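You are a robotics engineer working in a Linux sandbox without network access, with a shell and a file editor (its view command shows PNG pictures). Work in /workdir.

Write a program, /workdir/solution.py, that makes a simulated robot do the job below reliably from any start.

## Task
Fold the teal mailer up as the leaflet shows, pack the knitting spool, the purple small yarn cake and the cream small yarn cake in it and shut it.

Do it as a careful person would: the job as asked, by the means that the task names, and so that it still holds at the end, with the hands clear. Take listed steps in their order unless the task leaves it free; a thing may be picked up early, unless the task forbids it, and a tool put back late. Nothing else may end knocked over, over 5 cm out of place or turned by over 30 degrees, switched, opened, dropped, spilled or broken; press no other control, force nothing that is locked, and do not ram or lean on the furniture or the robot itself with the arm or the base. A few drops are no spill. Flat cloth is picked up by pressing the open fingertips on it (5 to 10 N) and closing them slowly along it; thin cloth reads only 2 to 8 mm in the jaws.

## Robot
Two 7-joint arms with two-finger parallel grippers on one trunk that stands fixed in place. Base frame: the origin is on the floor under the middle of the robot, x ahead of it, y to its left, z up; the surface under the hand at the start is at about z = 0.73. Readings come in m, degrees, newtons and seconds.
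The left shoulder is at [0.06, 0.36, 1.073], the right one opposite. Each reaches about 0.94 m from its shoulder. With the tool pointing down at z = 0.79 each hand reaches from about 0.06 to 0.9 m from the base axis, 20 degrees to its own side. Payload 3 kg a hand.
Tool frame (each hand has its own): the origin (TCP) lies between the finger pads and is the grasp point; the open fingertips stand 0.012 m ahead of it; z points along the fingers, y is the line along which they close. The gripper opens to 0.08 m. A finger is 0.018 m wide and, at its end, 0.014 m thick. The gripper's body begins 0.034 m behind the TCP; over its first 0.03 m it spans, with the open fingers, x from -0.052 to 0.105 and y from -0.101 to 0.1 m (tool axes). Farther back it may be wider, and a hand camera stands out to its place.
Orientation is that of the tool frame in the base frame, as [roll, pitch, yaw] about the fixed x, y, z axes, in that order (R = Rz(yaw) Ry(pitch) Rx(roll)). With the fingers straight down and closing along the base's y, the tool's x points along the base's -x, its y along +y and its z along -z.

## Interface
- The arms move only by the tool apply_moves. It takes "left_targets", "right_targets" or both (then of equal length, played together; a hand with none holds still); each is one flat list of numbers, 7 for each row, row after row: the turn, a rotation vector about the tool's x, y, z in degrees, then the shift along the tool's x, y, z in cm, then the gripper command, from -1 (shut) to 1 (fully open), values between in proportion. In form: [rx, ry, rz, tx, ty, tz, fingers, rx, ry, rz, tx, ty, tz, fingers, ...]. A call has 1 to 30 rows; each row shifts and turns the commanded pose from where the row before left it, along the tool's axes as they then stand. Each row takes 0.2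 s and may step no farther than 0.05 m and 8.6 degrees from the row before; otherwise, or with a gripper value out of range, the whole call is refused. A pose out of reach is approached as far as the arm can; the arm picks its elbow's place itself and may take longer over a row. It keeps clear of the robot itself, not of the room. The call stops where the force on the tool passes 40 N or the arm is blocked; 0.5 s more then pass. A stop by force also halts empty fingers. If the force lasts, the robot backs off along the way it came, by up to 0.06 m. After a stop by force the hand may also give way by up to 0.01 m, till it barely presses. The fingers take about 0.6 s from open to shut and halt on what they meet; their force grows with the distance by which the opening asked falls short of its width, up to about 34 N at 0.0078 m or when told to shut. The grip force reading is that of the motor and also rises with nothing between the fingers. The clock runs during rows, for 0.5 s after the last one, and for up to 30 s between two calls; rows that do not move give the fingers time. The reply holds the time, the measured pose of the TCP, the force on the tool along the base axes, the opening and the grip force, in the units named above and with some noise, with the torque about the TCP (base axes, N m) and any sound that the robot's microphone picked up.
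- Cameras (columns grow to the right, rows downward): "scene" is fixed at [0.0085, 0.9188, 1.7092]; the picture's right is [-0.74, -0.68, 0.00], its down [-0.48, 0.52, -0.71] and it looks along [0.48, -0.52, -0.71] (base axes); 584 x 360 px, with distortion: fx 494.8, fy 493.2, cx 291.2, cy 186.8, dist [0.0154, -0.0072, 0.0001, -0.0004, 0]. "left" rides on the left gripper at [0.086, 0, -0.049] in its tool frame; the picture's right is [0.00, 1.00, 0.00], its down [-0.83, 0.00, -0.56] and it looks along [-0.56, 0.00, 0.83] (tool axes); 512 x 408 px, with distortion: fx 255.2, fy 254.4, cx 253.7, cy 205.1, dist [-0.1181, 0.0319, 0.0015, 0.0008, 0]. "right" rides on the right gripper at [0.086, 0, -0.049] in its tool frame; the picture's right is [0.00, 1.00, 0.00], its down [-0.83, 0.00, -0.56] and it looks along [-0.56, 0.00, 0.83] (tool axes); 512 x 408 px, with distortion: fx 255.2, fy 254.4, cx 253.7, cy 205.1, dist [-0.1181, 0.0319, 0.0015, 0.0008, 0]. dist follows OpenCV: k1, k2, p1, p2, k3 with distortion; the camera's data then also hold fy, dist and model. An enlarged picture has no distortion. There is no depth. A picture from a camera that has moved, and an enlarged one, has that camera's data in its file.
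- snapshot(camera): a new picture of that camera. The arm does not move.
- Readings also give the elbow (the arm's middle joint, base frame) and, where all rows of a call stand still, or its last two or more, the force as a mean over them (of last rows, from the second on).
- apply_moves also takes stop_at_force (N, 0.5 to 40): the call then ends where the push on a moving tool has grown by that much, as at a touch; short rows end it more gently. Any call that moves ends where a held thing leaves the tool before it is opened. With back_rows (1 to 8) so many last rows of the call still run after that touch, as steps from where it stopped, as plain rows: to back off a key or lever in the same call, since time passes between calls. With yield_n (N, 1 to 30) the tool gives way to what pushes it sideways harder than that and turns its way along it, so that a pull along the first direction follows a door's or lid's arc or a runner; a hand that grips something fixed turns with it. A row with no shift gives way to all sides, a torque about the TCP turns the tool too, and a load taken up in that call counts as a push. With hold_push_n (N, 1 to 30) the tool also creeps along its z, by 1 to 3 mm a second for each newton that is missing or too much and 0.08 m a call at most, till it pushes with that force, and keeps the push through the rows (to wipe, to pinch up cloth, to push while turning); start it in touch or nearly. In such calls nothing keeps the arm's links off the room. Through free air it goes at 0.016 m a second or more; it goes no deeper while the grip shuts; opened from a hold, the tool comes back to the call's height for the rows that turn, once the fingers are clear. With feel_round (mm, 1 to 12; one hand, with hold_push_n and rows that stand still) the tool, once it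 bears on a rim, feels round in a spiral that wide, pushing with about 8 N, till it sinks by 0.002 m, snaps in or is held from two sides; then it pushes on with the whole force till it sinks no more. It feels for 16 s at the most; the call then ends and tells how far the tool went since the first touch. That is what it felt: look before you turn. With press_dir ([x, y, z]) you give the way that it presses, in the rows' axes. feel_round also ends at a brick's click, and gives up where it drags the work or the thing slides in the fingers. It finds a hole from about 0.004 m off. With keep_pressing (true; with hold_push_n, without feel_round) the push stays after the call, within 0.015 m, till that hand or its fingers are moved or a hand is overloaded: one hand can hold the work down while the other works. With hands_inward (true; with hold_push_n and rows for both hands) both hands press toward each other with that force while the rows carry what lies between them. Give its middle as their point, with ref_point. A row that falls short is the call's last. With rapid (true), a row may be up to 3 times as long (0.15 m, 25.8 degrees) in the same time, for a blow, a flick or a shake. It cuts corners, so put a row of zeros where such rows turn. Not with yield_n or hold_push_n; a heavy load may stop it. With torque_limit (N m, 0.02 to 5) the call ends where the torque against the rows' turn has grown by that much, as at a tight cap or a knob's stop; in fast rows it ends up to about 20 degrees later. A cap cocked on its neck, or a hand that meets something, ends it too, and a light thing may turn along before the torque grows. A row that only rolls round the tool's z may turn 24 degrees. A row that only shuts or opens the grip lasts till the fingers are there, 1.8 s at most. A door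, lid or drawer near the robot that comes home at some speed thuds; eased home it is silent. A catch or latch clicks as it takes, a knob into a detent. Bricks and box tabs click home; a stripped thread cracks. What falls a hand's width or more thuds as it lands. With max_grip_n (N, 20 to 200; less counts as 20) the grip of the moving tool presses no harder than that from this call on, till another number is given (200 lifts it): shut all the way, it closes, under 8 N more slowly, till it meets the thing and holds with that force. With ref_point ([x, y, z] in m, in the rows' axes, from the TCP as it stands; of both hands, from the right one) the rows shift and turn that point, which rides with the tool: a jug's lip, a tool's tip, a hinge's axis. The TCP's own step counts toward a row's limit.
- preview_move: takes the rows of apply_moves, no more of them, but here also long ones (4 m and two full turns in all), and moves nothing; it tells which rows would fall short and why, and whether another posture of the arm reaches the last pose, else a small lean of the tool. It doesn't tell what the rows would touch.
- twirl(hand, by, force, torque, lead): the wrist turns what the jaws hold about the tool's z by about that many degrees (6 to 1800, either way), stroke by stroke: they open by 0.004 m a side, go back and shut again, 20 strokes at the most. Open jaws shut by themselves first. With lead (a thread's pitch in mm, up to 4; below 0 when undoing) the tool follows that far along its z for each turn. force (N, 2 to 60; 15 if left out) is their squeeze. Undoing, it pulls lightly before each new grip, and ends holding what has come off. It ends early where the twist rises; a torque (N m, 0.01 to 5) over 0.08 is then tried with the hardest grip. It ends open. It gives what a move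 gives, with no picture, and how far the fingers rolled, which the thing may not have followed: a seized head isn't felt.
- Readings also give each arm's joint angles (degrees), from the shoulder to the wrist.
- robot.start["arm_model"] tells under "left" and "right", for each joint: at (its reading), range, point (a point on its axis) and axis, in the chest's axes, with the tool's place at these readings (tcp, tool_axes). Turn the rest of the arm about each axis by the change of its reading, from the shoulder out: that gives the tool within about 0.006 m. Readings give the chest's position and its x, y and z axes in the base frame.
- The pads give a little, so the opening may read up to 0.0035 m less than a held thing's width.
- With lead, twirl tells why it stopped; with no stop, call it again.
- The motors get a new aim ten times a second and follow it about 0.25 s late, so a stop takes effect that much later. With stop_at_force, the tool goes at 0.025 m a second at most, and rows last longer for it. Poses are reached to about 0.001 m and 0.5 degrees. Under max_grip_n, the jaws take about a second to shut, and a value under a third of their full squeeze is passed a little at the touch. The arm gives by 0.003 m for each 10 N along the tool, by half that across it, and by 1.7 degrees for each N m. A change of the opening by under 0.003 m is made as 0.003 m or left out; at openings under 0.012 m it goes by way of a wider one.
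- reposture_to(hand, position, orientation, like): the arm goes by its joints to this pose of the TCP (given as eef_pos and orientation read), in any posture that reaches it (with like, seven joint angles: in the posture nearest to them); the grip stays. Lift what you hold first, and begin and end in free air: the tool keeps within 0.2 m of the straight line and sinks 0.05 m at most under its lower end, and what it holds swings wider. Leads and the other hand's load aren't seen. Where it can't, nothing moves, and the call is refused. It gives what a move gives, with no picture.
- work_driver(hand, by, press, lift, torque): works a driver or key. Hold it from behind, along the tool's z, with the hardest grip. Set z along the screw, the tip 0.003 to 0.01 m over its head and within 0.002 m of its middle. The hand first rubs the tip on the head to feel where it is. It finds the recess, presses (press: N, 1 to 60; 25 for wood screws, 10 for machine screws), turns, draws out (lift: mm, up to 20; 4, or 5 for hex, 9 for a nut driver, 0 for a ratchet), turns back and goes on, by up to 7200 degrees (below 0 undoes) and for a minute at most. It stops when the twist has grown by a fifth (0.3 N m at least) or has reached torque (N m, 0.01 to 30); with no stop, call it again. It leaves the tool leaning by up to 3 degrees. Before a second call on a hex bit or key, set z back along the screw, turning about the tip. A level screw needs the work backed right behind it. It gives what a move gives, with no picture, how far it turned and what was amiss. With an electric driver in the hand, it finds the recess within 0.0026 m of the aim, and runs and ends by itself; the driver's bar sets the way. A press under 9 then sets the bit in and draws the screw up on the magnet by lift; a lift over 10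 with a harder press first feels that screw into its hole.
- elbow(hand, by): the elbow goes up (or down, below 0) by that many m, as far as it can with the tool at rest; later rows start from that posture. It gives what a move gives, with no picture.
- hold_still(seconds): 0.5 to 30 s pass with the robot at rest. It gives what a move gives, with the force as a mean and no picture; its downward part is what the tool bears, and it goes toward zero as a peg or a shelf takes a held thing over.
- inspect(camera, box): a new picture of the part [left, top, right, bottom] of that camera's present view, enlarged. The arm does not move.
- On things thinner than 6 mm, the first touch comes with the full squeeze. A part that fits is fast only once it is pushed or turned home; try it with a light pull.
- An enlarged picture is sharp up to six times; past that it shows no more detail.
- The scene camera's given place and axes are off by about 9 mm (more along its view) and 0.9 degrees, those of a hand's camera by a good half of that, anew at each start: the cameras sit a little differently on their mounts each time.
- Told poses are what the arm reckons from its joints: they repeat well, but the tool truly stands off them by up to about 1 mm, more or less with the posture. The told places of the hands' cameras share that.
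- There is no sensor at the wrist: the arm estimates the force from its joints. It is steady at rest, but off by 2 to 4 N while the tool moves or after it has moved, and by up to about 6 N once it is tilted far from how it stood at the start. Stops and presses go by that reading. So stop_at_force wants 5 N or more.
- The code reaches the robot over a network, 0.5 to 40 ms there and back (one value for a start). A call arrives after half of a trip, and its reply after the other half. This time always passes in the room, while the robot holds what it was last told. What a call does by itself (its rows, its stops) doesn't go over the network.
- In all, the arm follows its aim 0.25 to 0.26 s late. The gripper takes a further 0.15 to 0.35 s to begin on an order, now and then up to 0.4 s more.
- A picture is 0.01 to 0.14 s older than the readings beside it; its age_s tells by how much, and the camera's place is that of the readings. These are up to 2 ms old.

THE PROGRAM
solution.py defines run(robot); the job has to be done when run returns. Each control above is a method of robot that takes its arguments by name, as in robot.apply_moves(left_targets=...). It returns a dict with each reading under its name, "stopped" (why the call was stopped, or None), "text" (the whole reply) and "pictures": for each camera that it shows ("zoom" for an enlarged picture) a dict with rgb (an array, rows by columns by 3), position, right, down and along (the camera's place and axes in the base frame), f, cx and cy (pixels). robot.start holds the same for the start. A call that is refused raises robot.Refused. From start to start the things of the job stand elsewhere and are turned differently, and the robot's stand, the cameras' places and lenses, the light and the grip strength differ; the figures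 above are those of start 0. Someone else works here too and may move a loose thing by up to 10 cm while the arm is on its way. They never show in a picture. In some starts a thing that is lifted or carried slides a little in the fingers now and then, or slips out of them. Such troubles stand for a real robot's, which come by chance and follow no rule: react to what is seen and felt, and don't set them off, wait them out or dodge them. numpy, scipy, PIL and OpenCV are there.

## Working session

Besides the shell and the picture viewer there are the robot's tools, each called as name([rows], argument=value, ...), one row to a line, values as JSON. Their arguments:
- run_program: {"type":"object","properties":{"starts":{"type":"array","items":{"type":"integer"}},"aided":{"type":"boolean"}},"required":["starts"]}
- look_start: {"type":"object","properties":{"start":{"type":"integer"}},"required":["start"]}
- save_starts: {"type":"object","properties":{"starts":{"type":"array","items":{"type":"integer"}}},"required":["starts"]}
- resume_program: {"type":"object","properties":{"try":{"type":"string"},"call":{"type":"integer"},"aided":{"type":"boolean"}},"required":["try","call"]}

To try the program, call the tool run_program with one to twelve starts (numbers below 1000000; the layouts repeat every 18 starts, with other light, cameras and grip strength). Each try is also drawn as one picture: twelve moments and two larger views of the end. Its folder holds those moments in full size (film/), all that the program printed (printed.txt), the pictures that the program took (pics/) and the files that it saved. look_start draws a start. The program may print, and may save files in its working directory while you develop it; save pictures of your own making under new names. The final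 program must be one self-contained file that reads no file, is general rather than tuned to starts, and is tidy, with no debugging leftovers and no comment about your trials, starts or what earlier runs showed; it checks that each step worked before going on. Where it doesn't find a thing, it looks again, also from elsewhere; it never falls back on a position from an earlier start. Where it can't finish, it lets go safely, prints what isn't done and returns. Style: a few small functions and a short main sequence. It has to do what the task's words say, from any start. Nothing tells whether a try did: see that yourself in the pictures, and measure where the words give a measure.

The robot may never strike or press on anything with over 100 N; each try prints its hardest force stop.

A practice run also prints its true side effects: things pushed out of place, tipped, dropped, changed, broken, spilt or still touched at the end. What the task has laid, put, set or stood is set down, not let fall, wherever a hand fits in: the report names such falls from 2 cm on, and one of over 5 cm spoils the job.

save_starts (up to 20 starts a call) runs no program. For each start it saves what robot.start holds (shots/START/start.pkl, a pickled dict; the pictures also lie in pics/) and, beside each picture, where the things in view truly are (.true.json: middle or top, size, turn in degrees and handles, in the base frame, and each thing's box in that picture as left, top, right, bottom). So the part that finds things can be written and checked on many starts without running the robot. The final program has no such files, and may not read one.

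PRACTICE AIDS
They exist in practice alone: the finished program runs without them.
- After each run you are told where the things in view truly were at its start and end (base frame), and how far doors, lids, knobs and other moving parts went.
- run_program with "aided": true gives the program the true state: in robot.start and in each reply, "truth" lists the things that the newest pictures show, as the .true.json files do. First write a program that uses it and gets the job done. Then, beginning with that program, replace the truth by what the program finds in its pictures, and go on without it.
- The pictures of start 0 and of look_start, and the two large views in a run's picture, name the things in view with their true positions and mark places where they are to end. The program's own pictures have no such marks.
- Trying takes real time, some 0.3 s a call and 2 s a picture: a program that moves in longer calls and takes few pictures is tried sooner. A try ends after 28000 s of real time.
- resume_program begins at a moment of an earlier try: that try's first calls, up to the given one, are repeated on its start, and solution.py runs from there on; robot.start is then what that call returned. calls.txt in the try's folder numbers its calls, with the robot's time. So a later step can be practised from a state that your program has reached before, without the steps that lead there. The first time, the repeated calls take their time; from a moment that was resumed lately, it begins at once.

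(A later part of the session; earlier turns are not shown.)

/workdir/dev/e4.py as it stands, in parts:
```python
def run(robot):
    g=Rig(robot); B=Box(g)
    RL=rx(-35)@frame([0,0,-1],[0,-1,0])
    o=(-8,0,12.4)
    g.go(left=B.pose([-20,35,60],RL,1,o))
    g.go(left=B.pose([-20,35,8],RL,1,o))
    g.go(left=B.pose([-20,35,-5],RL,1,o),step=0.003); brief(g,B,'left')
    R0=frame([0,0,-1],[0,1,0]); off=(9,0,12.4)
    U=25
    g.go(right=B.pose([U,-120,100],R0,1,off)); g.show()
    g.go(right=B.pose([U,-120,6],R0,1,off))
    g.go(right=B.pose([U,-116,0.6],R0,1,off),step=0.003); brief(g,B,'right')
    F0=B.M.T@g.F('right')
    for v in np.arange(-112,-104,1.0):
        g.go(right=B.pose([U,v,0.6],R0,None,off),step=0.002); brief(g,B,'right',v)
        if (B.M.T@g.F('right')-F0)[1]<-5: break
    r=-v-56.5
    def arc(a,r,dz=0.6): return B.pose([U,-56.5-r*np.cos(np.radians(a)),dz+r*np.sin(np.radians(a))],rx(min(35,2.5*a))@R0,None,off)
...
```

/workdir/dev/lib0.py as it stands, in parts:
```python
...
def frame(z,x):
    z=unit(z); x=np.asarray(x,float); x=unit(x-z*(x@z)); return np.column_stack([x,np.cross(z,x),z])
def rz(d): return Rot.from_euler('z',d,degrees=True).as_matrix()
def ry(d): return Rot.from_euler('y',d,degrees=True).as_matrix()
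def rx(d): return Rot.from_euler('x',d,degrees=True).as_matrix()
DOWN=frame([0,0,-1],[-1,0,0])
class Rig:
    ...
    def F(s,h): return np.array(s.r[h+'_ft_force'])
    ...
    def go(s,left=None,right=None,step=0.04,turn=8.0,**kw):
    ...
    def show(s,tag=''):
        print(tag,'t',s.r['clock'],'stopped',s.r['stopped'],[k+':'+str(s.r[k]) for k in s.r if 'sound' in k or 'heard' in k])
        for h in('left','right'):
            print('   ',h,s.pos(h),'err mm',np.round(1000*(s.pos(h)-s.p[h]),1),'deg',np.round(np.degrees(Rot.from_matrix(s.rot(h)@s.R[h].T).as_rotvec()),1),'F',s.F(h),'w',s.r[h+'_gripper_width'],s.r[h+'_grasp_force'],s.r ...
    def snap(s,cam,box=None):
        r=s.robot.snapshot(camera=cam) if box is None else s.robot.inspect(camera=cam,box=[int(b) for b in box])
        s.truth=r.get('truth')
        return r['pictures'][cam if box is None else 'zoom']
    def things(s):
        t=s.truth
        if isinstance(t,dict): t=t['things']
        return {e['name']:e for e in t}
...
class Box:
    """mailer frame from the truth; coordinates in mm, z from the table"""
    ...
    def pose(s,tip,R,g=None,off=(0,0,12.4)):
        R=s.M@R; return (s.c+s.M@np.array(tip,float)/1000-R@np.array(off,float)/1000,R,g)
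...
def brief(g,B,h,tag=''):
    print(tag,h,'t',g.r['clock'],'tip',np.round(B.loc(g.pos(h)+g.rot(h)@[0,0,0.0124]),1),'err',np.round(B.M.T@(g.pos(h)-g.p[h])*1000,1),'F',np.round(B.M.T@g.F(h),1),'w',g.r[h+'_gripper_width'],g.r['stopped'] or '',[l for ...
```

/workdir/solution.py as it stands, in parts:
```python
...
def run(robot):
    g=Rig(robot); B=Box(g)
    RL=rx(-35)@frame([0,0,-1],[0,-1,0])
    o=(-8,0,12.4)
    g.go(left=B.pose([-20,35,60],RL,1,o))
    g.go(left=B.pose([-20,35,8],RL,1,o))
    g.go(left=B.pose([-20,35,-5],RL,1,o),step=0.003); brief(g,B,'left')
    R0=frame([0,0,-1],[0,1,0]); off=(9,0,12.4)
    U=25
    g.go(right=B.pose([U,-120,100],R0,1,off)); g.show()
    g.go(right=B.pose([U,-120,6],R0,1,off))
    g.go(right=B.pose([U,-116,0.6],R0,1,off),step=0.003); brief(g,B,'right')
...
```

```bash
cd /workdir; python3 - <<'EOF'
s=open('dev/e4.py').read()
s=s.replace("    g.go(right=B.pose([U,-120,100],R0,1,off)); g.show()","    g.go(right=[([0.45,-0.1,0.9],rz(110)@DOWN),B.pose([U,-120,100],R0,1,off)]); g.show()")
s=s.replace("[-20,35,-5]","[-20,35,-4]")
open('dev/e4.py','w').write(s)
EOF
cat dev/lib0.py dev/e4.py > solution.py
```

```text
(no output)
```

run_program(starts=[0], aided=true)

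```text
start 0: the program ran to its end; ended at 20 s after 17 calls; force stops 0; side effects: kit box is still touched; picture: runs/009_start0/film.png
truly, at the start (base frame, m): teal mailer middle [0.548, 0.198, 0.731], turned -66.0 degrees; knitting spool middle [0.736, -0.217, 0.751], turned 124.0 degrees; teal mailer inside top [0.552, 0.2, 0.733], turned -66.0 degrees; small yarn cake middle [0.661, -0.253, 0.753], turned -56.0 degrees; small yarn cake middle [0.604, -0.321, 0.753], turned -16.0 degrees; wooden tray middle [0.668, -0.263, 0.737], turned 124.0 degrees; teal mailer back wall middle [0.625, 0.233, 0.731], turned to -0.0 degrees (shut 90.0, open 0.0); teal mailer lid middle [0.7, 0.266, 0.731], turned to -0.0 degrees (shut 90.0, open 0.0); teal mailer left back ear middle [0.577, 0.337, 0.731], turned to 0.0 degrees (shut 90.0, open 0.0); teal mailer left lid wing middle [0.66, 0.36, 0.731], turned to 0.0 degrees (shut 90.0, open 0.0); teal mailer left outer wall middle [0.499, 0.309, 0.731], turned to -0.0 degrees (shut 90.0, open 0.0); teal mailer right back ear middle [0.67, 0.127, 0.731], turned to 0.0 degrees (shut 90.0, open 0.0); teal mailer right lid wing middle [0.743, 0.173, 0.731], turned to 0.0 degrees (shut 90.0, open 0.0); teal mailer left wall top middle [0.486, 0.337, 0.731], turned to 0.0 degrees (shut 90.0, open 0.0); teal mailer tuck flap middle [0.772, 0.298, 0.731], turned to -0.0 degrees (shut 90.0, open 0.0); teal mailer right outer wall middle [0.597, 0.088, 0.731], turned to -0.0 degrees (shut 90.0, open 0.0)
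truly, at the end (base frame, m): teal mailer middle [0.552, 0.199, 0.731], turned -66.0 degrees; knitting spool middle [0.736, -0.217, 0.751], turned 124.0 degrees; teal mailer inside top [0.555, 0.201, 0.733], turned -66.0 degrees; teal mailer front wall middle [0.475, 0.165, 0.732], turned to 0.5 degrees (shut 90.0, open 0.0); teal mailer back wall middle [0.628, 0.234, 0.732], turned to 0.0 degrees (shut 90.0, open 0.0); teal mailer right front ear middle [0.524, 0.06, 0.732], turned to 0.0 degrees (shut 90.0, open 0.0); teal mailer left back ear middle [0.58, 0.338, 0.732], turned to 0.0 degrees (shut 90.0, open 0.0); teal mailer left outer wall middle [0.502, 0.309, 0.732], turned to 0.0 degrees (shut 90.0, open 0.0); teal mailer lid middle [0.703, 0.268, 0.732], turned to -0.0 degrees (shut 90.0, open 0.0); teal mailer left wall top middle [0.489, 0.337, 0.732], turned to -0.0 degrees (shut 90.0, open 0.0); teal mailer right back ear middle [0.674, 0.129, 0.732], turned to 0.0 degrees (shut 90.0, open 0.0); teal mailer right outer wall middle [0.602, 0.089, 0.732], turned to 0.0 degrees (shut 90.0, open 0.0); teal mailer left front ear middle [0.429, 0.27, 0.732], turned to 0.0 degrees (shut 90.0, open 0.0); teal mailer left lid wing middle [0.662, 0.361, 0.732], turned to 0.0 degrees (shut 90.0, open 0.0); teal mailer left inner wall middle [0.477, 0.365, 0.732], turned to -0.0 degrees (shut 90.0, open 0.0); teal mailer right wall top middle [0.614, 0.061, 0.732], turned to -0.0 degrees (shut 90.0, open 0.0)
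truly, parts that move: teal mailer back wall turns from 90 (shut) to 0 (open) degrees: -0 at the start, -0 to -0 on the way, 0 at the end; teal mailer lid turns from 90 (shut) to 0 (open) degrees: -0 at the start, -0 to -0 on the way, -0 at the end; teal mailer left back ear turns from 90 (shut) to 0 (open) degrees: 0 at the start, 0 to 0 on the way, 0 at the end; teal mailer left lid wing turns from 90 (shut) to 0 (open) degrees: 0 at the start, 0 to 0 on the way, 0 at the end; teal mailer left outer wall turns from 90 (shut) to 0 (open) degrees: -0 at the start, -0 to -0 on the way, 0 at the end; teal mailer right back ear turns from 90 (shut) to 0 (open) degrees: 0 at the start, 0 to 0 on the way, 0 at the end; teal mailer right lid wing turns from 90 (shut) to 0 (open) degrees: 0 at the start, 0 to 0 on the way, 0 at the end; teal mailer left wall top turns from 90 (shut) to 0 (open) degrees: 0 at the start, 0 to 0 on the way, -0 at the end
 left t 4.2 tip [-19.6  28.    7.5] err [ 0.4 -0.4  7. ] F [-4.2 -7.7 19.8] w 0.0799  []
 t 9.9 stopped None []
    left [0.5722 0.2302 0.7477] err mm [-0.1 -0.6  7. ] deg [ 0.   0.  -0.1] F [-8.5  0.5 20.4] w 0.0799 0.0 [4.2, 43.8, 4.8, 104.1, 16.4, 63.5, 21.1]
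    right [0.4396 0.1227 0.8441] err mm [-0.8  0.1  1.7] deg [-0.2  0.   0.3] F [ 0.5 -0.1  0.9] w 0.0799 0.1 [25.5, 33.3, 27.2, 112.1, -23.1, 40.2, -137.6]
 right t 12.2 tip [  24.8 -125.8    1.4] err [-0.3 -0.8  0.8] F [-0.   1.1  0.9] w 0.0799  []
-112.0 right t 13.1 tip [  25.1 -120.9    2.2] err [0.1 0.2 1.6] F [-0.3  1.7 -0.6] w 0.0799  []
-111.0 right t 13.8 tip [  25.1 -121.3    2. ] err [ 0.  -1.2  1.4] F [-0.3  1.7 -0.6] w 0.0799  []
-110.0 right t 14.5 tip [  24.9 -119.6    1.9] err [-0.1 -0.6  1.3] F [ 0.4  0.9 -0.6] w 0.0799  []
-109.0 right t 15.2 tip [  25.  -118.9    2. ] err [ 0.  -0.8  1.4] F [ 0.4 -0.4 -0.7] w 0.0799  []
-108.0 right t 16.0 tip [  24.6 -118.4    1.8] err [-0.4 -1.3  1.2] F [-0.5 -1.9 -0.1] w 0.0799  []
-107.0 right t 16.7 tip [  25.  -118.1    1.6] err [-0.1 -2.   1. ] F [-0.7 -3.8  0.7] w 0.0799  []
-106.0 right t 17.4 tip [  24.9 -117.1    1.3] err [-0.2 -2.   0.7] F [ 0.2 -4.6  1.1] w 0.0799  []
6 right t 18.6 tip [  24.9 -114.9    4.5] err [-0.1 -0.5  1.1] F [ 0.4  1.  -1.1] w 0.0799  []
   >> 6 [0.552, 0.199, 0.731] 0 {'front wall': 0.5, 'right front ear': 0.0, 'left front ear': 0.0}
12 right t 19.9 tip [  24.8 -113.2    7.5] err [-0.1 -0.5  1.1] F [ 1.3 -1.1  0. ] w 0.0799  []
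   >> 12 [0.552, 0.199, 0.731] 0 {'front wall': 0.5, 'right front ear': 0.0, 'left front ear': 0.0}
```

```bash
cd /workdir; cut -c1-230 runs/009_start0/printed.txt | head -60
```

```text
 left t 4.2 tip [-19.6  28.    7.5] err [ 0.4 -0.4  7. ] F [-4.2 -7.7 19.8] w 0.0799  []
 t 9.9 stopped None []
    left [0.5722 0.2302 0.7477] err mm [-0.1 -0.6  7. ] deg [ 0.   0.  -0.1] F [-8.5  0.5 20.4] w 0.0799 0.0 [4.2, 43.8, 4.8, 104.1, 16.4, 63.5, 21.1]
    right [0.4396 0.1227 0.8441] err mm [-0.8  0.1  1.7] deg [-0.2  0.   0.3] F [ 0.5 -0.1  0.9] w 0.0799 0.1 [25.5, 33.3, 27.2, 112.1, -23.1, 40.2, -137.6]
 right t 12.2 tip [  24.8 -125.8    1.4] err [-0.3 -0.8  0.8] F [-0.   1.1  0.9] w 0.0799  []
-112.0 right t 13.1 tip [  25.1 -120.9    2.2] err [0.1 0.2 1.6] F [-0.3  1.7 -0.6] w 0.0799  []
-111.0 right t 13.8 tip [  25.1 -121.3    2. ] err [ 0.  -1.2  1.4] F [-0.3  1.7 -0.6] w 0.0799  []
-110.0 right t 14.5 tip [  24.9 -119.6    1.9] err [-0.1 -0.6  1.3] F [ 0.4  0.9 -0.6] w 0.0799  []
-109.0 right t 15.2 tip [  25.  -118.9    2. ] err [ 0.  -0.8  1.4] F [ 0.4 -0.4 -0.7] w 0.0799  []
-108.0 right t 16.0 tip [  24.6 -118.4    1.8] err [-0.4 -1.3  1.2] F [-0.5 -1.9 -0.1] w 0.0799  []
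-107.0 right t 16.7 tip [  25.  -118.1    1.6] err [-0.1 -2.   1. ] F [-0.7 -3.8  0.7] w 0.0799  []
-106.0 right t 17.4 tip [  24.9 -117.1    1.3] err [-0.2 -2.   0.7] F [ 0.2 -4.6  1.1] w 0.0799  []
6 right t 18.6 tip [  24.9 -114.9    4.5] err [-0.1 -0.5  1.1] F [ 0.4  1.  -1.1] w 0.0799  []
   >> 6 [0.552, 0.199, 0.731] 0 {'front wall': 0.5, 'right front ear': 0.0, 'left front ear': 0.0}
12 right t 19.9 tip [  24.8 -113.2    7.5] err [-0.1 -0.5  1.1] F [ 1.3 -1.1  0. ] w 0.0799  []
   >> 12 [0.552, 0.199, 0.731] 0 {'front wall': 0.5, 'right front ear': 0.0, 'left front ear': 0.0}
```

```bash
cd /workdir; cat > dev/e4.py <<'EOF'
def run(robot):
    g=Rig(robot); B=Box(g)
    RL=rx(-20)@frame([0,0,-1],[0,-1,0])
    o=(8,0,12.4)
    g.go(left=B.pose([-10,40,60],RL,1,o))
    g.go(left=B.pose([-10,40,8],RL,1,o)); brief(g,B,'left')
    g.go(left=B.pose([-10,40,2],RL,1,o),step=0.003); brief(g,B,'left')
    g.go(left=B.pose([-10,40,-4],RL,1,o),step=0.003); brief(g,B,'left')
    R0=frame([0,0,-1],[1,0,0]); off=(0,-53.3,12.4)
    U=22
    g.go(right=B.pose([U,-120,100],R0,1,off)); g.show()
    g.go(right=B.pose([U,-120,6],R0,1,off))
    g.go(right=B.pose([U,-116,0.0],R0,1,off),step=0.003); brief(g,B,'right')
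    F0=B.M.T@g.F('right')
    for v in np.arange(-112,-100,1.0):
        g.go(right=B.pose([U,v,0.0],R0,None,off),step=0.002); brief(g,B,'right',v); brief(g,B,'left','      ')
        if (B.M.T@g.F('right')-F0)[1]<-6: break
    r=-v-56.5
    def arc(a,r,dz=0.0): return B.pose([U,-56.5-r*np.cos(np.radians(a)),dz+r*np.sin(np.radians(a))],R0,None,off)
    def look(tag):
        g.snap('right');T=g.things()
        if 'teal mailer front wall' not in T: g.snap('left');T=g.things()
        print('   >>',tag,T['teal mailer']['centre'],T['teal mailer']['tilt'],{k[12:]:e['now'] for k,e in T.items() if 'now' in e and 'front' in k})
        return T['teal mailer front wall']['now']
    for A in (6,12,18,24,30):
        g.go(right=[arc(a,r) for a in (A-4,A-2,A)],step=0.003); brief(g,B,'right',A); brief(g,B,'left','      ')
        if look(A)<2 and A>6: return
    g.go(right=[arc(30,r-d) for d in range(2,16,2)],step=0.003); brief(g,B,'right',30); look('in')
    for A in (50,70,90,110,130,150,170):
        g.go(right=[arc(a,42,1.5) for a in range(30,A+1,5)],step=0.005); brief(g,B,'right',A); look(A)
        g.go(right=[arc(a,42,1.5) for a in range(A,19,-5)],step=0.005); brief(g,B,'right',A); look('released')
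    robot.hold_still(seconds=20); look('20 s later')
EOF
cat dev/lib0.py dev/e4.py > solution.py
```

```text
(no output)
```

run_program(starts=[0], aided=true)

```text
start 0: the program ran to its end; ended at 17 s after 17 calls; force stops 0; side effects: kit box is still touched; kit box front is still touched; kit box back is still touched; picture: runs/010_start0/film.png
truly, at the start (base frame, m): teal mailer middle [0.548, 0.198, 0.731], turned -66.0 degrees; knitting spool middle [0.736, -0.217, 0.751], turned 124.0 degrees; teal mailer inside top [0.552, 0.2, 0.733], turned -66.0 degrees; small yarn cake middle [0.661, -0.253, 0.753], turned -56.0 degrees; small yarn cake middle [0.604, -0.321, 0.753], turned -16.0 degrees; wooden tray middle [0.668, -0.263, 0.737], turned 124.0 degrees; teal mailer back wall middle [0.625, 0.233, 0.731], turned to -0.0 degrees (shut 90.0, open 0.0); teal mailer lid middle [0.7, 0.266, 0.731], turned to -0.0 degrees (shut 90.0, open 0.0); teal mailer left back ear middle [0.577, 0.337, 0.731], turned to 0.0 degrees (shut 90.0, open 0.0); teal mailer left lid wing middle [0.66, 0.36, 0.731], turned to 0.0 degrees (shut 90.0, open 0.0); teal mailer left outer wall middle [0.499, 0.309, 0.731], turned to -0.0 degrees (shut 90.0, open 0.0); teal mailer right back ear middle [0.67, 0.127, 0.731], turned to 0.0 degrees (shut 90.0, open 0.0); teal mailer right lid wing middle [0.743, 0.173, 0.731], turned to 0.0 degrees (shut 90.0, open 0.0); teal mailer left wall top middle [0.486, 0.337, 0.731], turned to 0.0 degrees (shut 90.0, open 0.0); teal mailer tuck flap middle [0.772, 0.298, 0.731], turned to -0.0 degrees (shut 90.0, open 0.0); teal mailer right outer wall middle [0.597, 0.088, 0.731], turned to -0.0 degrees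 (shut 90.0, open 0.0)
truly, at the end (base frame, m): teal mailer middle [0.55, 0.199, 0.734], turned -66.0 degrees; knitting spool middle [0.736, -0.217, 0.751], turned 124.0 degrees; teal mailer inside top [0.554, 0.201, 0.736], turned -66.0 degrees; teal mailer back wall middle [0.627, 0.234, 0.731], turned to 2.8 degrees (shut 90.0, open 0.0); teal mailer front wall middle [0.474, 0.164, 0.739], turned to 1.0 degrees (shut 90.0, open 0.0); teal mailer left back ear middle [0.578, 0.337, 0.731], turned to 0.0 degrees (shut 90.0, open 0.0); teal mailer lid middle [0.702, 0.267, 0.732], turned to -0.0 degrees (shut 90.0, open 0.0); teal mailer right front ear middle [0.522, 0.06, 0.739], turned to 0.0 degrees (shut 90.0, open 0.0); teal mailer right back ear middle [0.673, 0.128, 0.731], turned to 0.0 degrees (shut 90.0, open 0.0); teal mailer left outer wall middle [0.5, 0.309, 0.734], turned to 0.5 degrees (shut 90.0, open 0.0); teal mailer right outer wall middle [0.6, 0.089, 0.734], turned to 0.5 degrees (shut 90.0, open 0.0); teal mailer left lid wing middle [0.661, 0.361, 0.732], turned to 0.0 degrees (shut 90.0, open 0.0); teal mailer left wall top middle [0.488, 0.337, 0.735], turned to -0.0 degrees (shut 90.0, open 0.0); teal mailer right lid wing middle [0.745, 0.175, 0.732], turned to 0.0 degrees (shut 90.0, open 0.0); teal mailer left front ear middle [0.428, 0.269, 0.739], turned to -0.0 degrees (shut 90.0, open 0.0); teal mailer right wall top middle [0.613, 0.061, 0.735], turned to -0.0 degrees (shut 90.0, open 0.0)
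truly, parts that move: teal mailer back wall turns from 90 (shut) to 0 (open) degrees: -0 at the start, -0 to 2.8 on the way, 2.8 at the end; teal mailer lid turns from 90 (shut) to 0 (open) degrees: -0 at the start, -0 to -0 on the way, -0 at the end; teal mailer left back ear turns from 90 (shut) to 0 (open) degrees: 0 at the start, 0 to 0 on the way, 0 at the end; teal mailer left lid wing turns from 90 (shut) to 0 (open) degrees: 0 at the start, 0 to 0 on the way, 0 at the end; teal mailer left outer wall turns from 90 (shut) to 0 (open) degrees: -0 at the start, -0 to 0.5 on the way, 0.5 at the end; teal mailer right back ear turns from 90 (shut) to 0 (open) degrees: 0 at the start, 0 to 0 on the way, 0 at the end; teal mailer right lid wing turns from 90 (shut) to 0 (open) degrees: 0 at the start, 0 to 0 on the way, 0 at the end; teal mailer left wall top turns from 90 (shut) to 0 (open) degrees: 0 at the start, 0 to 0 on the way, -0 at the end
 left t 2.9 tip [-10.1  47.8   6. ] err [-0.1  0.3  0.7] F [-0.7 -0.4 -0.4] w 0.0799  []
 left t 3.8 tip [-9.7 48.   5.2] err [0.3 0.4 6. ] F [-3.9 -2.6 14.3] w 0.0799  []
 left t 4.7 tip [-9.5 48.4  5. ] err [ 0.5  0.9 11.8] F [-6.5 -6.4 27.1] w 0.0799  []
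 t 8.2 stopped None []
    left [0.5938 0.226  0.7465] err mm [ 2.6 -2.2 11.6] deg [ 0.1 -0.3 -0.2] F [-5.5  0.  26.9] w 0.0799 0.1 [7.0, 39.8, 4.6, 111.2, 11.4, 46.0, 25.7]
    right [0.3986 0.107  0.8428] err mm [-0.1 -0.2  0.4] deg [-0.2 -0.2 -0.1] F [ 0.4  0.4 -0.5] w 0.0799 0.1 [29.6, 27.6, 24.2, 120.8, -19.5, 35.4, -46.6]
 right t 10.6 tip [  22.3 -169.2    0.2] err [0.2 0.1 0.2] F [0.4 1.8 0.5] w 0.0799  []
-112.0 right t 11.6 tip [  22.4 -166.     0.3] err [ 0.3 -0.7  0.3] F [1.3 0.4 0.3] w 0.0799  []
       left t 11.6 tip [-7.  49.1  4.8] err [ 3.   1.5 11.6] F [-2.2 -3.3 25.4] w 0.0799  []
-111.0 right t 12.3 tip [  22.2 -165.2   -0.1] err [ 0.2 -0.9 -0.1] F [ 0.3 -0.7  0.2] w 0.0798  []
       left t 12.3 tip [-7.  49.1  4.8] err [ 3.   1.5 11.6] F [-2.1 -3.5 26.1] w 0.0799  []
-110.0 right t 13.0 tip [  22.4 -164.7    0. ] err [ 0.4 -1.4  0. ] F [ 0.8 -3.1  0.7] w 0.0794  []
       left t 13.0 tip [-7.1 49.1  4.8] err [ 2.9  1.6 11.6] F [-2.1 -3.3 25.9] w 0.0799  []
-109.0 right t 13.7 tip [  22.5 -164.5    0.1] err [ 0.5 -2.2  0.1] F [ 1.  -3.7  1. ] w 0.0792  []
       left t 13.7 tip [-7.1 49.3  4.8] err [ 2.9  1.7 11.6] F [-2.1 -3.  25.7] w 0.0799  []
-108.0 right t 14.4 tip [  22.7 -163.6    0.1] err [ 0.7 -2.3  0.1] F [ 1.6 -3.8  1.5] w 0.0792  []
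       left t 14.4 tip [-6.8 49.9  5.1] err [ 3.2  2.3 11.9] F [-2.6 -1.8 26.2] w 0.0799  []
-107.0 right t 15.2 tip [  22.7 -163.3    0.1] err [ 0.7 -2.9  0.1] F [ 1.3 -5.6  2. ] w 0.079  []
       left t 15.2 tip [-6.8 50.   5.1] err [ 3.2  2.4 11.9] F [-2.3 -1.6 25.9] w 0.0799  []
6 right t 16.3 tip [  22.9 -162.8    4.2] err [ 0.8 -2.7 -1.1] F [ 0.8 -6.3  0. ] w 0.0791  []
       left t 16.3 tip [-6.8 50.4  5.1] err [ 3.1  2.8 11.9] F [-2.2 -0.9 25.4] w 0.0799  []
   >> 6 [0.55, 0.199, 0.733] 1 {'front wall': 0.3, 'right front ear': 0.0}
12 right t 17.4 tip [  23.  -162.1    9.5] err [ 1.  -2.9 -1. ] F [ 0.4 -6.5  0.5] w 0.079  []
       left t 17.4 tip [-6.9 50.7  5. ] err [ 3.   3.  11.8] F [-2.3 -0.2 25.4] w 0.0799  []
   >> 12 [0.55, 0.199, 0.734] 3 {'front wall': 1.0, 'right front ear': 0.0}
```

```bash
cd /workdir; cut -c1-230 runs/010_start0/printed.txt | head -90
```

```text
 left t 2.9 tip [-10.1  47.8   6. ] err [-0.1  0.3  0.7] F [-0.7 -0.4 -0.4] w 0.0799  []
 left t 3.8 tip [-9.7 48.   5.2] err [0.3 0.4 6. ] F [-3.9 -2.6 14.3] w 0.0799  []
 left t 4.7 tip [-9.5 48.4  5. ] err [ 0.5  0.9 11.8] F [-6.5 -6.4 27.1] w 0.0799  []
 t 8.2 stopped None []
    left [0.5938 0.226  0.7465] err mm [ 2.6 -2.2 11.6] deg [ 0.1 -0.3 -0.2] F [-5.5  0.  26.9] w 0.0799 0.1 [7.0, 39.8, 4.6, 111.2, 11.4, 46.0, 25.7]
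    right [0.3986 0.107  0.8428] err mm [-0.1 -0.2  0.4] deg [-0.2 -0.2 -0.1] F [ 0.4  0.4 -0.5] w 0.0799 0.1 [29.6, 27.6, 24.2, 120.8, -19.5, 35.4, -46.6]
 right t 10.6 tip [  22.3 -169.2    0.2] err [0.2 0.1 0.2] F [0.4 1.8 0.5] w 0.0799  []
-112.0 right t 11.6 tip [  22.4 -166.     0.3] err [ 0.3 -0.7  0.3] F [1.3 0.4 0.3] w 0.0799  []
       left t 11.6 tip [-7.  49.1  4.8] err [ 3.   1.5 11.6] F [-2.2 -3.3 25.4] w 0.0799  []
-111.0 right t 12.3 tip [  22.2 -165.2   -0.1] err [ 0.2 -0.9 -0.1] F [ 0.3 -0.7  0.2] w 0.0798  []
       left t 12.3 tip [-7.  49.1  4.8] err [ 3.   1.5 11.6] F [-2.1 -3.5 26.1] w 0.0799  []
-110.0 right t 13.0 tip [  22.4 -164.7    0. ] err [ 0.4 -1.4  0. ] F [ 0.8 -3.1  0.7] w 0.0794  []
       left t 13.0 tip [-7.1 49.1  4.8] err [ 2.9  1.6 11.6] F [-2.1 -3.3 25.9] w 0.0799  []
-109.0 right t 13.7 tip [  22.5 -164.5    0.1] err [ 0.5 -2.2  0.1] F [ 1.  -3.7  1. ] w 0.0792  []
       left t 13.7 tip [-7.1 49.3  4.8] err [ 2.9  1.7 11.6] F [-2.1 -3.  25.7] w 0.0799  []
-108.0 right t 14.4 tip [  22.7 -163.6    0.1] err [ 0.7 -2.3  0.1] F [ 1.6 -3.8  1.5] w 0.0792  []
       left t 14.4 tip [-6.8 49.9  5.1] err [ 3.2  2.3 11.9] F [-2.6 -1.8 26.2] w 0.0799  []
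-107.0 right t 15.2 tip [  22.7 -163.3    0.1] err [ 0.7 -2.9  0.1] F [ 1.3 -5.6  2. ] w 0.079  []
       left t 15.2 tip [-6.8 50.   5.1] err [ 3.2  2.4 11.9] F [-2.3 -1.6 25.9] w 0.0799  []
6 right t 16.3 tip [  22.9 -162.8    4.2] err [ 0.8 -2.7 -1.1] F [ 0.8 -6.3  0. ] w 0.0791  []
       left t 16.3 tip [-6.8 50.4  5.1] err [ 3.1  2.8 11.9] F [-2.2 -0.9 25.4] w 0.0799  []
   >> 6 [0.55, 0.199, 0.733] 1 {'front wall': 0.3, 'right front ear': 0.0}
12 right t 17.4 tip [  23.  -162.1    9.5] err [ 1.  -2.9 -1. ] F [ 0.4 -6.5  0.5] w 0.079  []
       left t 17.4 tip [-6.9 50.7  5. ] err [ 3.   3.  11.8] F [-2.3 -0.2 25.4] w 0.0799  []
   >> 12 [0.55, 0.199, 0.734] 3 {'front wall': 1.0, 'right front ear': 0.0}
```

```bash
cd /workdir; python3 - <<'EOF'
s=open('dev/e4.py').read()
s=s.replace("o=(8,0,12.4)","o=(-8,0,12.4)").replace("[-10,40,","[-10,30,").replace("[-10,30,-4]","[-10,30,-3]")
s=s.replace("if look(A)<2 and A>6: return","if look(A)<2 and A>12: return")
open('dev/e4.py','w').write(s)
EOF
cat dev/lib0.py dev/e4.py > solution.py
```

```text
(no output)
```

run_program(starts=[0], aided=true)

```text
start 0: the program ran to its end; ended at 104 s after 58 calls; force stops 1, the hardest at 40 N; side effects: kit box is still touched; picture: runs/011_start0/film.png
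truly, at the start (base frame, m): teal mailer middle [0.548, 0.198, 0.731], turned -66.0 degrees; knitting spool middle [0.736, -0.217, 0.751], turned 124.0 degrees; teal mailer inside top [0.552, 0.2, 0.733], turned -66.0 degrees; small yarn cake middle [0.661, -0.253, 0.753], turned -56.0 degrees; small yarn cake middle [0.604, -0.321, 0.753], turned -16.0 degrees; wooden tray middle [0.668, -0.263, 0.737], turned 124.0 degrees; teal mailer back wall middle [0.625, 0.233, 0.731], turned to -0.0 degrees (shut 90.0, open 0.0); teal mailer lid middle [0.7, 0.266, 0.731], turned to -0.0 degrees (shut 90.0, open 0.0); teal mailer left back ear middle [0.577, 0.337, 0.731], turned to 0.0 degrees (shut 90.0, open 0.0); teal mailer left lid wing middle [0.66, 0.36, 0.731], turned to 0.0 degrees (shut 90.0, open 0.0); teal mailer left outer wall middle [0.499, 0.309, 0.731], turned to -0.0 degrees (shut 90.0, open 0.0); teal mailer right back ear middle [0.67, 0.127, 0.731], turned to 0.0 degrees (shut 90.0, open 0.0); teal mailer right lid wing middle [0.743, 0.173, 0.731], turned to 0.0 degrees (shut 90.0, open 0.0); teal mailer left wall top middle [0.486, 0.337, 0.731], turned to 0.0 degrees (shut 90.0, open 0.0); teal mailer tuck flap middle [0.772, 0.298, 0.731], turned to -0.0 degrees (shut 90.0, open 0.0); teal mailer right outer wall middle [0.597, 0.088, 0.731], turned to -0.0 degrees (shut 90.0, open 0.0)
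truly, at the end (base frame, m): teal mailer middle [0.563, 0.205, 0.731], turned -65.0 degrees; knitting spool middle [0.736, -0.217, 0.751], turned 124.0 degrees; teal mailer inside top [0.567, 0.207, 0.733], turned -65.0 degrees; teal mailer back wall middle [0.639, 0.241, 0.731], turned to -0.0 degrees (shut 90.0, open 0.0); teal mailer front wall middle [0.487, 0.17, 0.732], turned to 0.4 degrees (shut 90.0, open 0.0); teal mailer left outer wall middle [0.512, 0.315, 0.732], turned to 0.3 degrees (shut 90.0, open 0.0); teal mailer left back ear middle [0.589, 0.344, 0.732], turned to 0.0 degrees (shut 90.0, open 0.0); teal mailer right outer wall middle [0.615, 0.096, 0.732], turned to 0.4 degrees (shut 90.0, open 0.0); teal mailer right back ear middle [0.687, 0.137, 0.732], turned to 0.2 degrees (shut 90.0, open 0.0); teal mailer left wall top middle [0.498, 0.343, 0.732], turned to -0.0 degrees (shut 90.0, open 0.0); teal mailer left front ear middle [0.439, 0.274, 0.732], turned to 0.0 degrees (shut 90.0, open 0.0); teal mailer lid middle [0.714, 0.276, 0.731], turned to 0.0 degrees (shut 90.0, open 0.0); teal mailer right front ear middle [0.537, 0.066, 0.732], turned to -0.0 degrees (shut 90.0, open 0.0); teal mailer right wall top middle [0.628, 0.068, 0.732], turned to -0.0 degrees (shut 90.0, open 0.0); teal mailer left inner wall middle [0.486, 0.37, 0.732], turned to -0.0 degrees (shut 90.0, open 0.0); teal mailer left lid wing middle [0.671, 0.369, 0.732], turned to 0.0 degrees (shut 90.0, open 0.0)
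truly, parts that move: teal mailer back wall turns from 90 (shut) to 0 (open) degrees: -0 at the start, -0 to 3 on the way, -0 at the end; teal mailer lid turns from 90 (shut) to 0 (open) degrees: -0 at the start, -0 to -0 on the way, 0 at the end; teal mailer left back ear turns from 90 (shut) to 0 (open) degrees: 0 at the start, 0 to 0.1 on the way, 0 at the end; teal mailer left lid wing turns from 90 (shut) to 0 (open) degrees: 0 at the start, 0 to 0 on the way, 0 at the end; teal mailer left outer wall turns from 90 (shut) to 0 (open) degrees: -0 at the start, -0 to 0.5 on the way, 0.3 at the end; teal mailer right back ear turns from 90 (shut) to 0 (open) degrees: 0 at the start, 0 to 0.2 on the way, 0.2 at the end; teal mailer right lid wing turns from 90 (shut) to 0 (open) degrees: 0 at the start, 0 to 0 on the way, 0 at the end; teal mailer left wall top turns from 90 (shut) to 0 (open) degrees: 0 at the start, 0 to 0 on the way, -0 at the end
1.    36. ] err [-0.  -6.9 -5. ] F [  1.5 -15.3  -7. ] w 0.0799  []
   >> 70 [0.562, 0.206, 0.731] 0 {'front wall': 0.4, 'right front ear': 0.0, 'left front ear': 0.0}
70 right t 33.3 tip [  22.1 -149.8   16. ] err [ 0.2 -0.5  0.1] F [0.1 1.5 1.2] w 0.0799  []
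   >> released [0.562, 0.205, 0.732] 0 {'front wall': 0.4, 'right front ear': 0.0, 'left front ear': 0.0}
90 right t 36.6 tip [  21.  -122.8   37.7] err [ -1.  -13.3  -5.8] F [  3.1 -23.5  -5.9] w 0.0799  []
   >> 90 [0.562, 0.205, 0.731] 0 {'front wall': 0.4, 'right front ear': 0.0, 'left front ear': 0.0}
90 right t 40.2 tip [  21.9 -153.2   15.9] err [-0.1 -4.   0. ] F [ 0.6  0.9 -1.1] w 0.0799  []
   >> released [0.562, 0.205, 0.731] 0 {'front wall': 0.4, 'right front ear': 0.0, 'left front ear': 0.0}
110 right t 43.7 tip [  20.4 -122.7   38.8] err [ -1.6 -27.7  -2.2] F [  2.  -26.3  -4.5] w 0.0799  []
   >> 110 [0.562, 0.205, 0.731] 0 {'front wall': 0.4, 'right front ear': 0.0, 'left front ear': 0.0}
110 right t 48.1 tip [  21.7 -167.8   18.7] err [ -0.3 -18.6   2.8] F [-0.5  1.   1.5] w 0.0799  []
   >> released [0.562, 0.205, 0.732] 0 {'front wall': 0.4, 'right front ear': 0.0, 'left front ear': 0.0}
130 right t 52.5 tip [  22.5 -113.6   43.8] err [  0.6 -30.9  10.1] F [1.7 0.2 1.8] w 0.0799  []
   >> 130 [0.563, 0.205, 0.731] 0 {'front wall': 0.4, 'right front ear': 0.0, 'left front ear': 0.0}
130 right t 57.6 tip [  21.6 -179.9   25.3] err [ -0.4 -30.7   9.4] F [0.9 0.9 0.5] w 0.0799  []
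   >> released [0.563, 0.205, 0.731] 0 {'front wall': 0.4, 'left front ear': 0.0, 'right front ear': 0.0}
150 right t 62.8 tip [  22.2 -113.7   43. ] err [  0.2 -40.3  20.5] F [ 2.7 -0.2  1.2] w 0.0799  []
   >> 150 [0.563, 0.205, 0.731] 0 {'front wall': 0.4, 'right front ear': 0.0, 'left front ear': 0.0}
150 right t 68.7 tip [  22.  -189.4   36.7] err [ -0.  -40.2  20.8] F [0.5 0.6 0.6] w 0.0799  []
   >> released [0.563, 0.205, 0.731] 0 {'front wall': 0.4, 'left front ear': 0.0, 'right front ear': 0.0}
170 right t 76.1 tip [  22.9 -110.3   36.9] err [  1.  -41.9  28.1] F [2.9 1.2 2.1] w 0.0799  []
   >> 170 [0.563, 0.205, 0.731] 0 {'front wall': 0.4, 'right front ear': 0.0, 'left front ear': 0.0}
170 right t 83.4 tip [  21.8 -192.    43.6] err [ -0.2 -42.7  27.7] F [ 0.6 -0.8  0.1] w 0.0799  []
   >> released [0.563, 0.205, 0.731] 0 {'front wall': 0.4, 'left front ear': 0.0, 'right front ear': -0.0}
   >> 20 s later [0.563, 0.205, 0.731] 0 {'front wall': 0.4, 'left front ear': 0.0, 'right front ear': -0.0}
```

```bash
cd /workdir; cut -c1-230 runs/011_start0/printed.txt | head -40
```

```text
 left t 3.0 tip [-9.4 22.6 10.6] err [ 0.6  0.1 -0.1] F [ 1.3 -2.3  0.1] w 0.0799  []
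 left t 3.9 tip [-9.  22.8  5.7] err [1.  0.3 1. ] F [-2.   0.2  2.4] w 0.0799  []
 left t 4.8 tip [-8.6 23.2  5.5] err [1.4 0.7 5.8] F [-2.4 -3.3 15.7] w 0.0798  []
 t 8.4 stopped None []
    left [0.5695 0.217  0.7472] err mm [ 1.2 -1.   5.8] deg [ 0.1 -0.2 -0.2] F [-3.6  0.  16. ] w 0.0798 0.0 [7.6, 37.3, 5.4, 116.3, 12.1, 43.3, 26.2]
    right [0.3988 0.1078 0.8426] err mm [0.1 0.6 0.2] deg [-0.2 -0.1 -0.1] F [0.4 0.  0. ] w 0.0799 0.1 [29.5, 27.7, 24.2, 120.6, -19.5, 35.6, -46.7]
 right t 10.6 tip [  22.8 -169.5   -0.1] err [ 0.7 -0.2 -0.1] F [-0.7  0.9  1.4] w 0.0799  []
-112.0 right t 11.5 tip [  22.1 -165.4    0.2] err [ 0.1 -0.1  0.2] F [ 0.3  0.6 -0.3] w 0.0799  []
       left t 11.5 tip [-8.7 23.4  5.6] err [1.3 0.8 5.9] F [-2.2 -3.1 15.5] w 0.0798  []
-111.0 right t 12.3 tip [  22.5 -164.9   -0.2] err [ 0.5 -0.6 -0.2] F [-0.6 -0.8  1.3] w 0.0798  []
       left t 12.3 tip [-8.7 23.6  5.6] err [1.4 1.  5.9] F [-2.1 -3.1 14.7] w 0.0799  []
-110.0 right t 13.0 tip [  22.8 -164.1   -0.1] err [ 0.8 -0.8 -0.1] F [-0.6 -0.5 -0.4] w 0.0797  []
       left t 13.0 tip [-8.6 24.1  5.8] err [1.4 1.5 6.1] F [-1.  -1.5 14.2] w 0.0799  []
-109.0 right t 13.7 tip [  22.6 -163.     0.1] err [ 0.5 -0.6  0.1] F [ 1.7 -2.2 -0.2] w 0.0797  []
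       left t 13.7 tip [-8.4 24.8  5.6] err [1.6 2.2 5.9] F [-2.3 -1.6 13.7] w 0.0799  []
-108.0 right t 14.4 tip [  22.5 -162.6    0.1] err [ 0.4 -1.3  0.1] F [ 2.2 -3.7  1. ] w 0.0792  []
       left t 14.4 tip [-8.4 24.8  5.6] err [1.6 2.2 5.9] F [-2.4 -1.5 13.8] w 0.0799  []
-107.0 right t 15.2 tip [  23.  -162.1    0.1] err [ 0.9 -1.7  0.1] F [ 1.5 -4.   1. ] w 0.0792  []
       left t 15.2 tip [-8.3 25.3  5.6] err [1.7 2.7 5.9] F [-1.3  0.3 13.4] w 0.0799  []
-106.0 right t 15.9 tip [  23.  -160.8   -0.1] err [ 0.9 -1.4 -0.1] F [ 1.  -4.1  1.1] w 0.0792  []
       left t 15.9 tip [-8.6 25.6  5.6] err [1.4 3.  5.9] F [-1.3  1.1 14.5] w 0.0799  []
-105.0 right t 16.6 tip [  23.  -160.1    0.1] err [ 0.9 -1.8  0.1] F [ 2.2 -5.9  1.9] w 0.0791  []
       left t 16.6 tip [-8.6 25.9  5.6] err [1.4 3.3 5.9] F [-0.9  0.3 13.3] w 0.0799  []
6 right t 17.7 tip [  22.8 -160.3    3.7] err [ 0.7 -2.2 -1.4] F [ 0.9 -3.2 -1.4] w 0.0794  []
       left t 17.7 tip [-8.6 25.9  5.6] err [1.4 3.3 5.9] F [-1.1  0.  14. ] w 0.0799  []
   >> 6 [0.552, 0.2, 0.731] 0 {'front wall': 3.5, 'right front ear': 0.0, 'left front ear': 0.0}
12 right t 18.9 tip [  23.  -159.4    7.8] err [ 0.9 -2.1 -2.3] F [ 1.1 -5.  -1.3] w 0.0792  []
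       left t 18.9 tip [-8.7 26.   5.6] err [1.3 3.4 5.9] F [-0.8  0.5 13.6] w 0.0799  []
   >> 12 [0.552, 0.2, 0.732] 0 {'front wall': 7.6, 'right front ear': 0.0, 'left front ear': 0.0}
18 right t 20.0 tip [  23.  -158.6   12.9] err [ 1.  -2.5 -2.1] F [ 1.1 -5.3 -2.1] w 0.0791  []
       left t 20.0 tip [-8.7 26.3  6. ] err [1.3 3.7 6.3] F [-1.6  0.6 15.1] w 0.0799  []
   >> 18 [0.553, 0.2, 0.733] 1 {'front wall': 9.2, 'right front ear': 0.0, 'left front ear': 0.0}
24 right t 21.2 tip [  23.4 -157.5   17.4] err [ 1.4 -3.2 -2.3] F [ 1.3 -6.3 -1.6] w 0.079  []
       left t 21.2 tip [-8.6 26.8  6.4] err [1.4 4.2 6.7] F [-1.6  1.6 15.3] w 0.0799  []
   >> 24 [0.553, 0.2, 0.734] 2 {'front wall': 10.9, 'right front ear': 0.0, 'left front ear': 0.0}
30 right t 22.4 tip [  23.2 -155.5   21.2] err [ 1.2 -3.5 -3. ] F [ 2.1 -8.1 -1.1] w 0.0785  []
       left t 22.4 tip [-8.5 27.8  6.9] err [1.4 5.1 7.2] F [-1.7  4.3 15.1] w 0.0799  []
   >> 30 [0.554, 0.201, 0.734] 3 {'front wall': 12.5, 'right front ear': 0.0, 'left front ear': 0.0}
30 right t 24.3 tip [  23.4 -144.6   14.2] err [ 1.3 -4.8 -3. ] F [  2.3 -11.3  -1.4] w 0.0784  []
   >> in [0.563, 0.206, 0.732] 0 {'front wall': 13.0, 'right front ear': 0.0, 'left front ear': 0.0}
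```

```bash
cd /workdir; cat > dev/e5.py <<'EOF'
def run(robot):
    g=Rig(robot); B=Box(g)
    RL=ry(-25)@frame([0,0,-1],[-1,0,0]); o=(8,0,12.4); print(RL@o)
    RL=ry(-20)@frame([0,0,-1],[-1,0,0])
    R0=frame([0,0,-1],[0,-1,0]); off=(0,13.3,12.4)
    g.go(left=B.pose([-20,0,60],RL,0,o),right=B.pose([215,0,100],R0,-1,off))
    g.go(left=B.pose([-20,0,8],RL,0,o),right=B.pose([215,0,8],R0,-1,off))
    g.go(left=B.pose([-20,0,-5],RL,0,o),step=0.003); brief(g,B,'left')
    g.go(right=B.pose([212,0,0.0],R0,-1,off),step=0.003); brief(g,B,'right')
    F0=B.M.T@g.F('right')
    for u in np.arange(208,198,-1.0):
        g.go(right=B.pose([u,0,0.0],R0,None,off),step=0.002); brief(g,B,'right',u)
        if (B.M.T@g.F('right')-F0)[0]>5: break
    r=u-93.4
    def look(tag):
        g.snap('right');T=g.things()
        if 'teal mailer right outer wall' not in T: g.snap('left');T=g.things()
        print('   >>',tag,T['teal mailer']['centre'],T['teal mailer']['tilt'],{k[18:]:e['now'] for k,e in T.items() if 'now' in e and 'right' in k and 'wall' in k},'T',B.M.T@g.r['right_ft_torque'])
    def arc(a,r,lean=0,off=off): return B.pose([93.4+r*np.cos(np.radians(a)),0,r*np.sin(np.radians(a))],ry(lean)@R0,None,off)
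    for A in (10,20,30,40,50):
        g.go(right=[arc(a,r-0.004*a*a,0.6*a) for a in range(A-8,A+1,2)],step=0.004); brief(g,B,'right',A); look(A)
    g.go(right=[arc(50,q,30) for q in (95,85,75,65,55,45)],step=0.004); brief(g,B,'right'); look('in')
    for A in (60,75,90,110,130,150):
        g.go(right=[arc(a,45,35) for a in range(50,A+1,5)],step=0.005); brief(g,B,'right',A); look(A)
        g.go(right=[arc(a,45,35) for a in range(A,34,-5)],step=0.005); brief(g,B,'right',A); look('back at 35')
    robot.hold_still(seconds=20); look('20 s later')
EOF
cat dev/lib0.py dev/e5.py > solution.py
```

```text
(no output)
```

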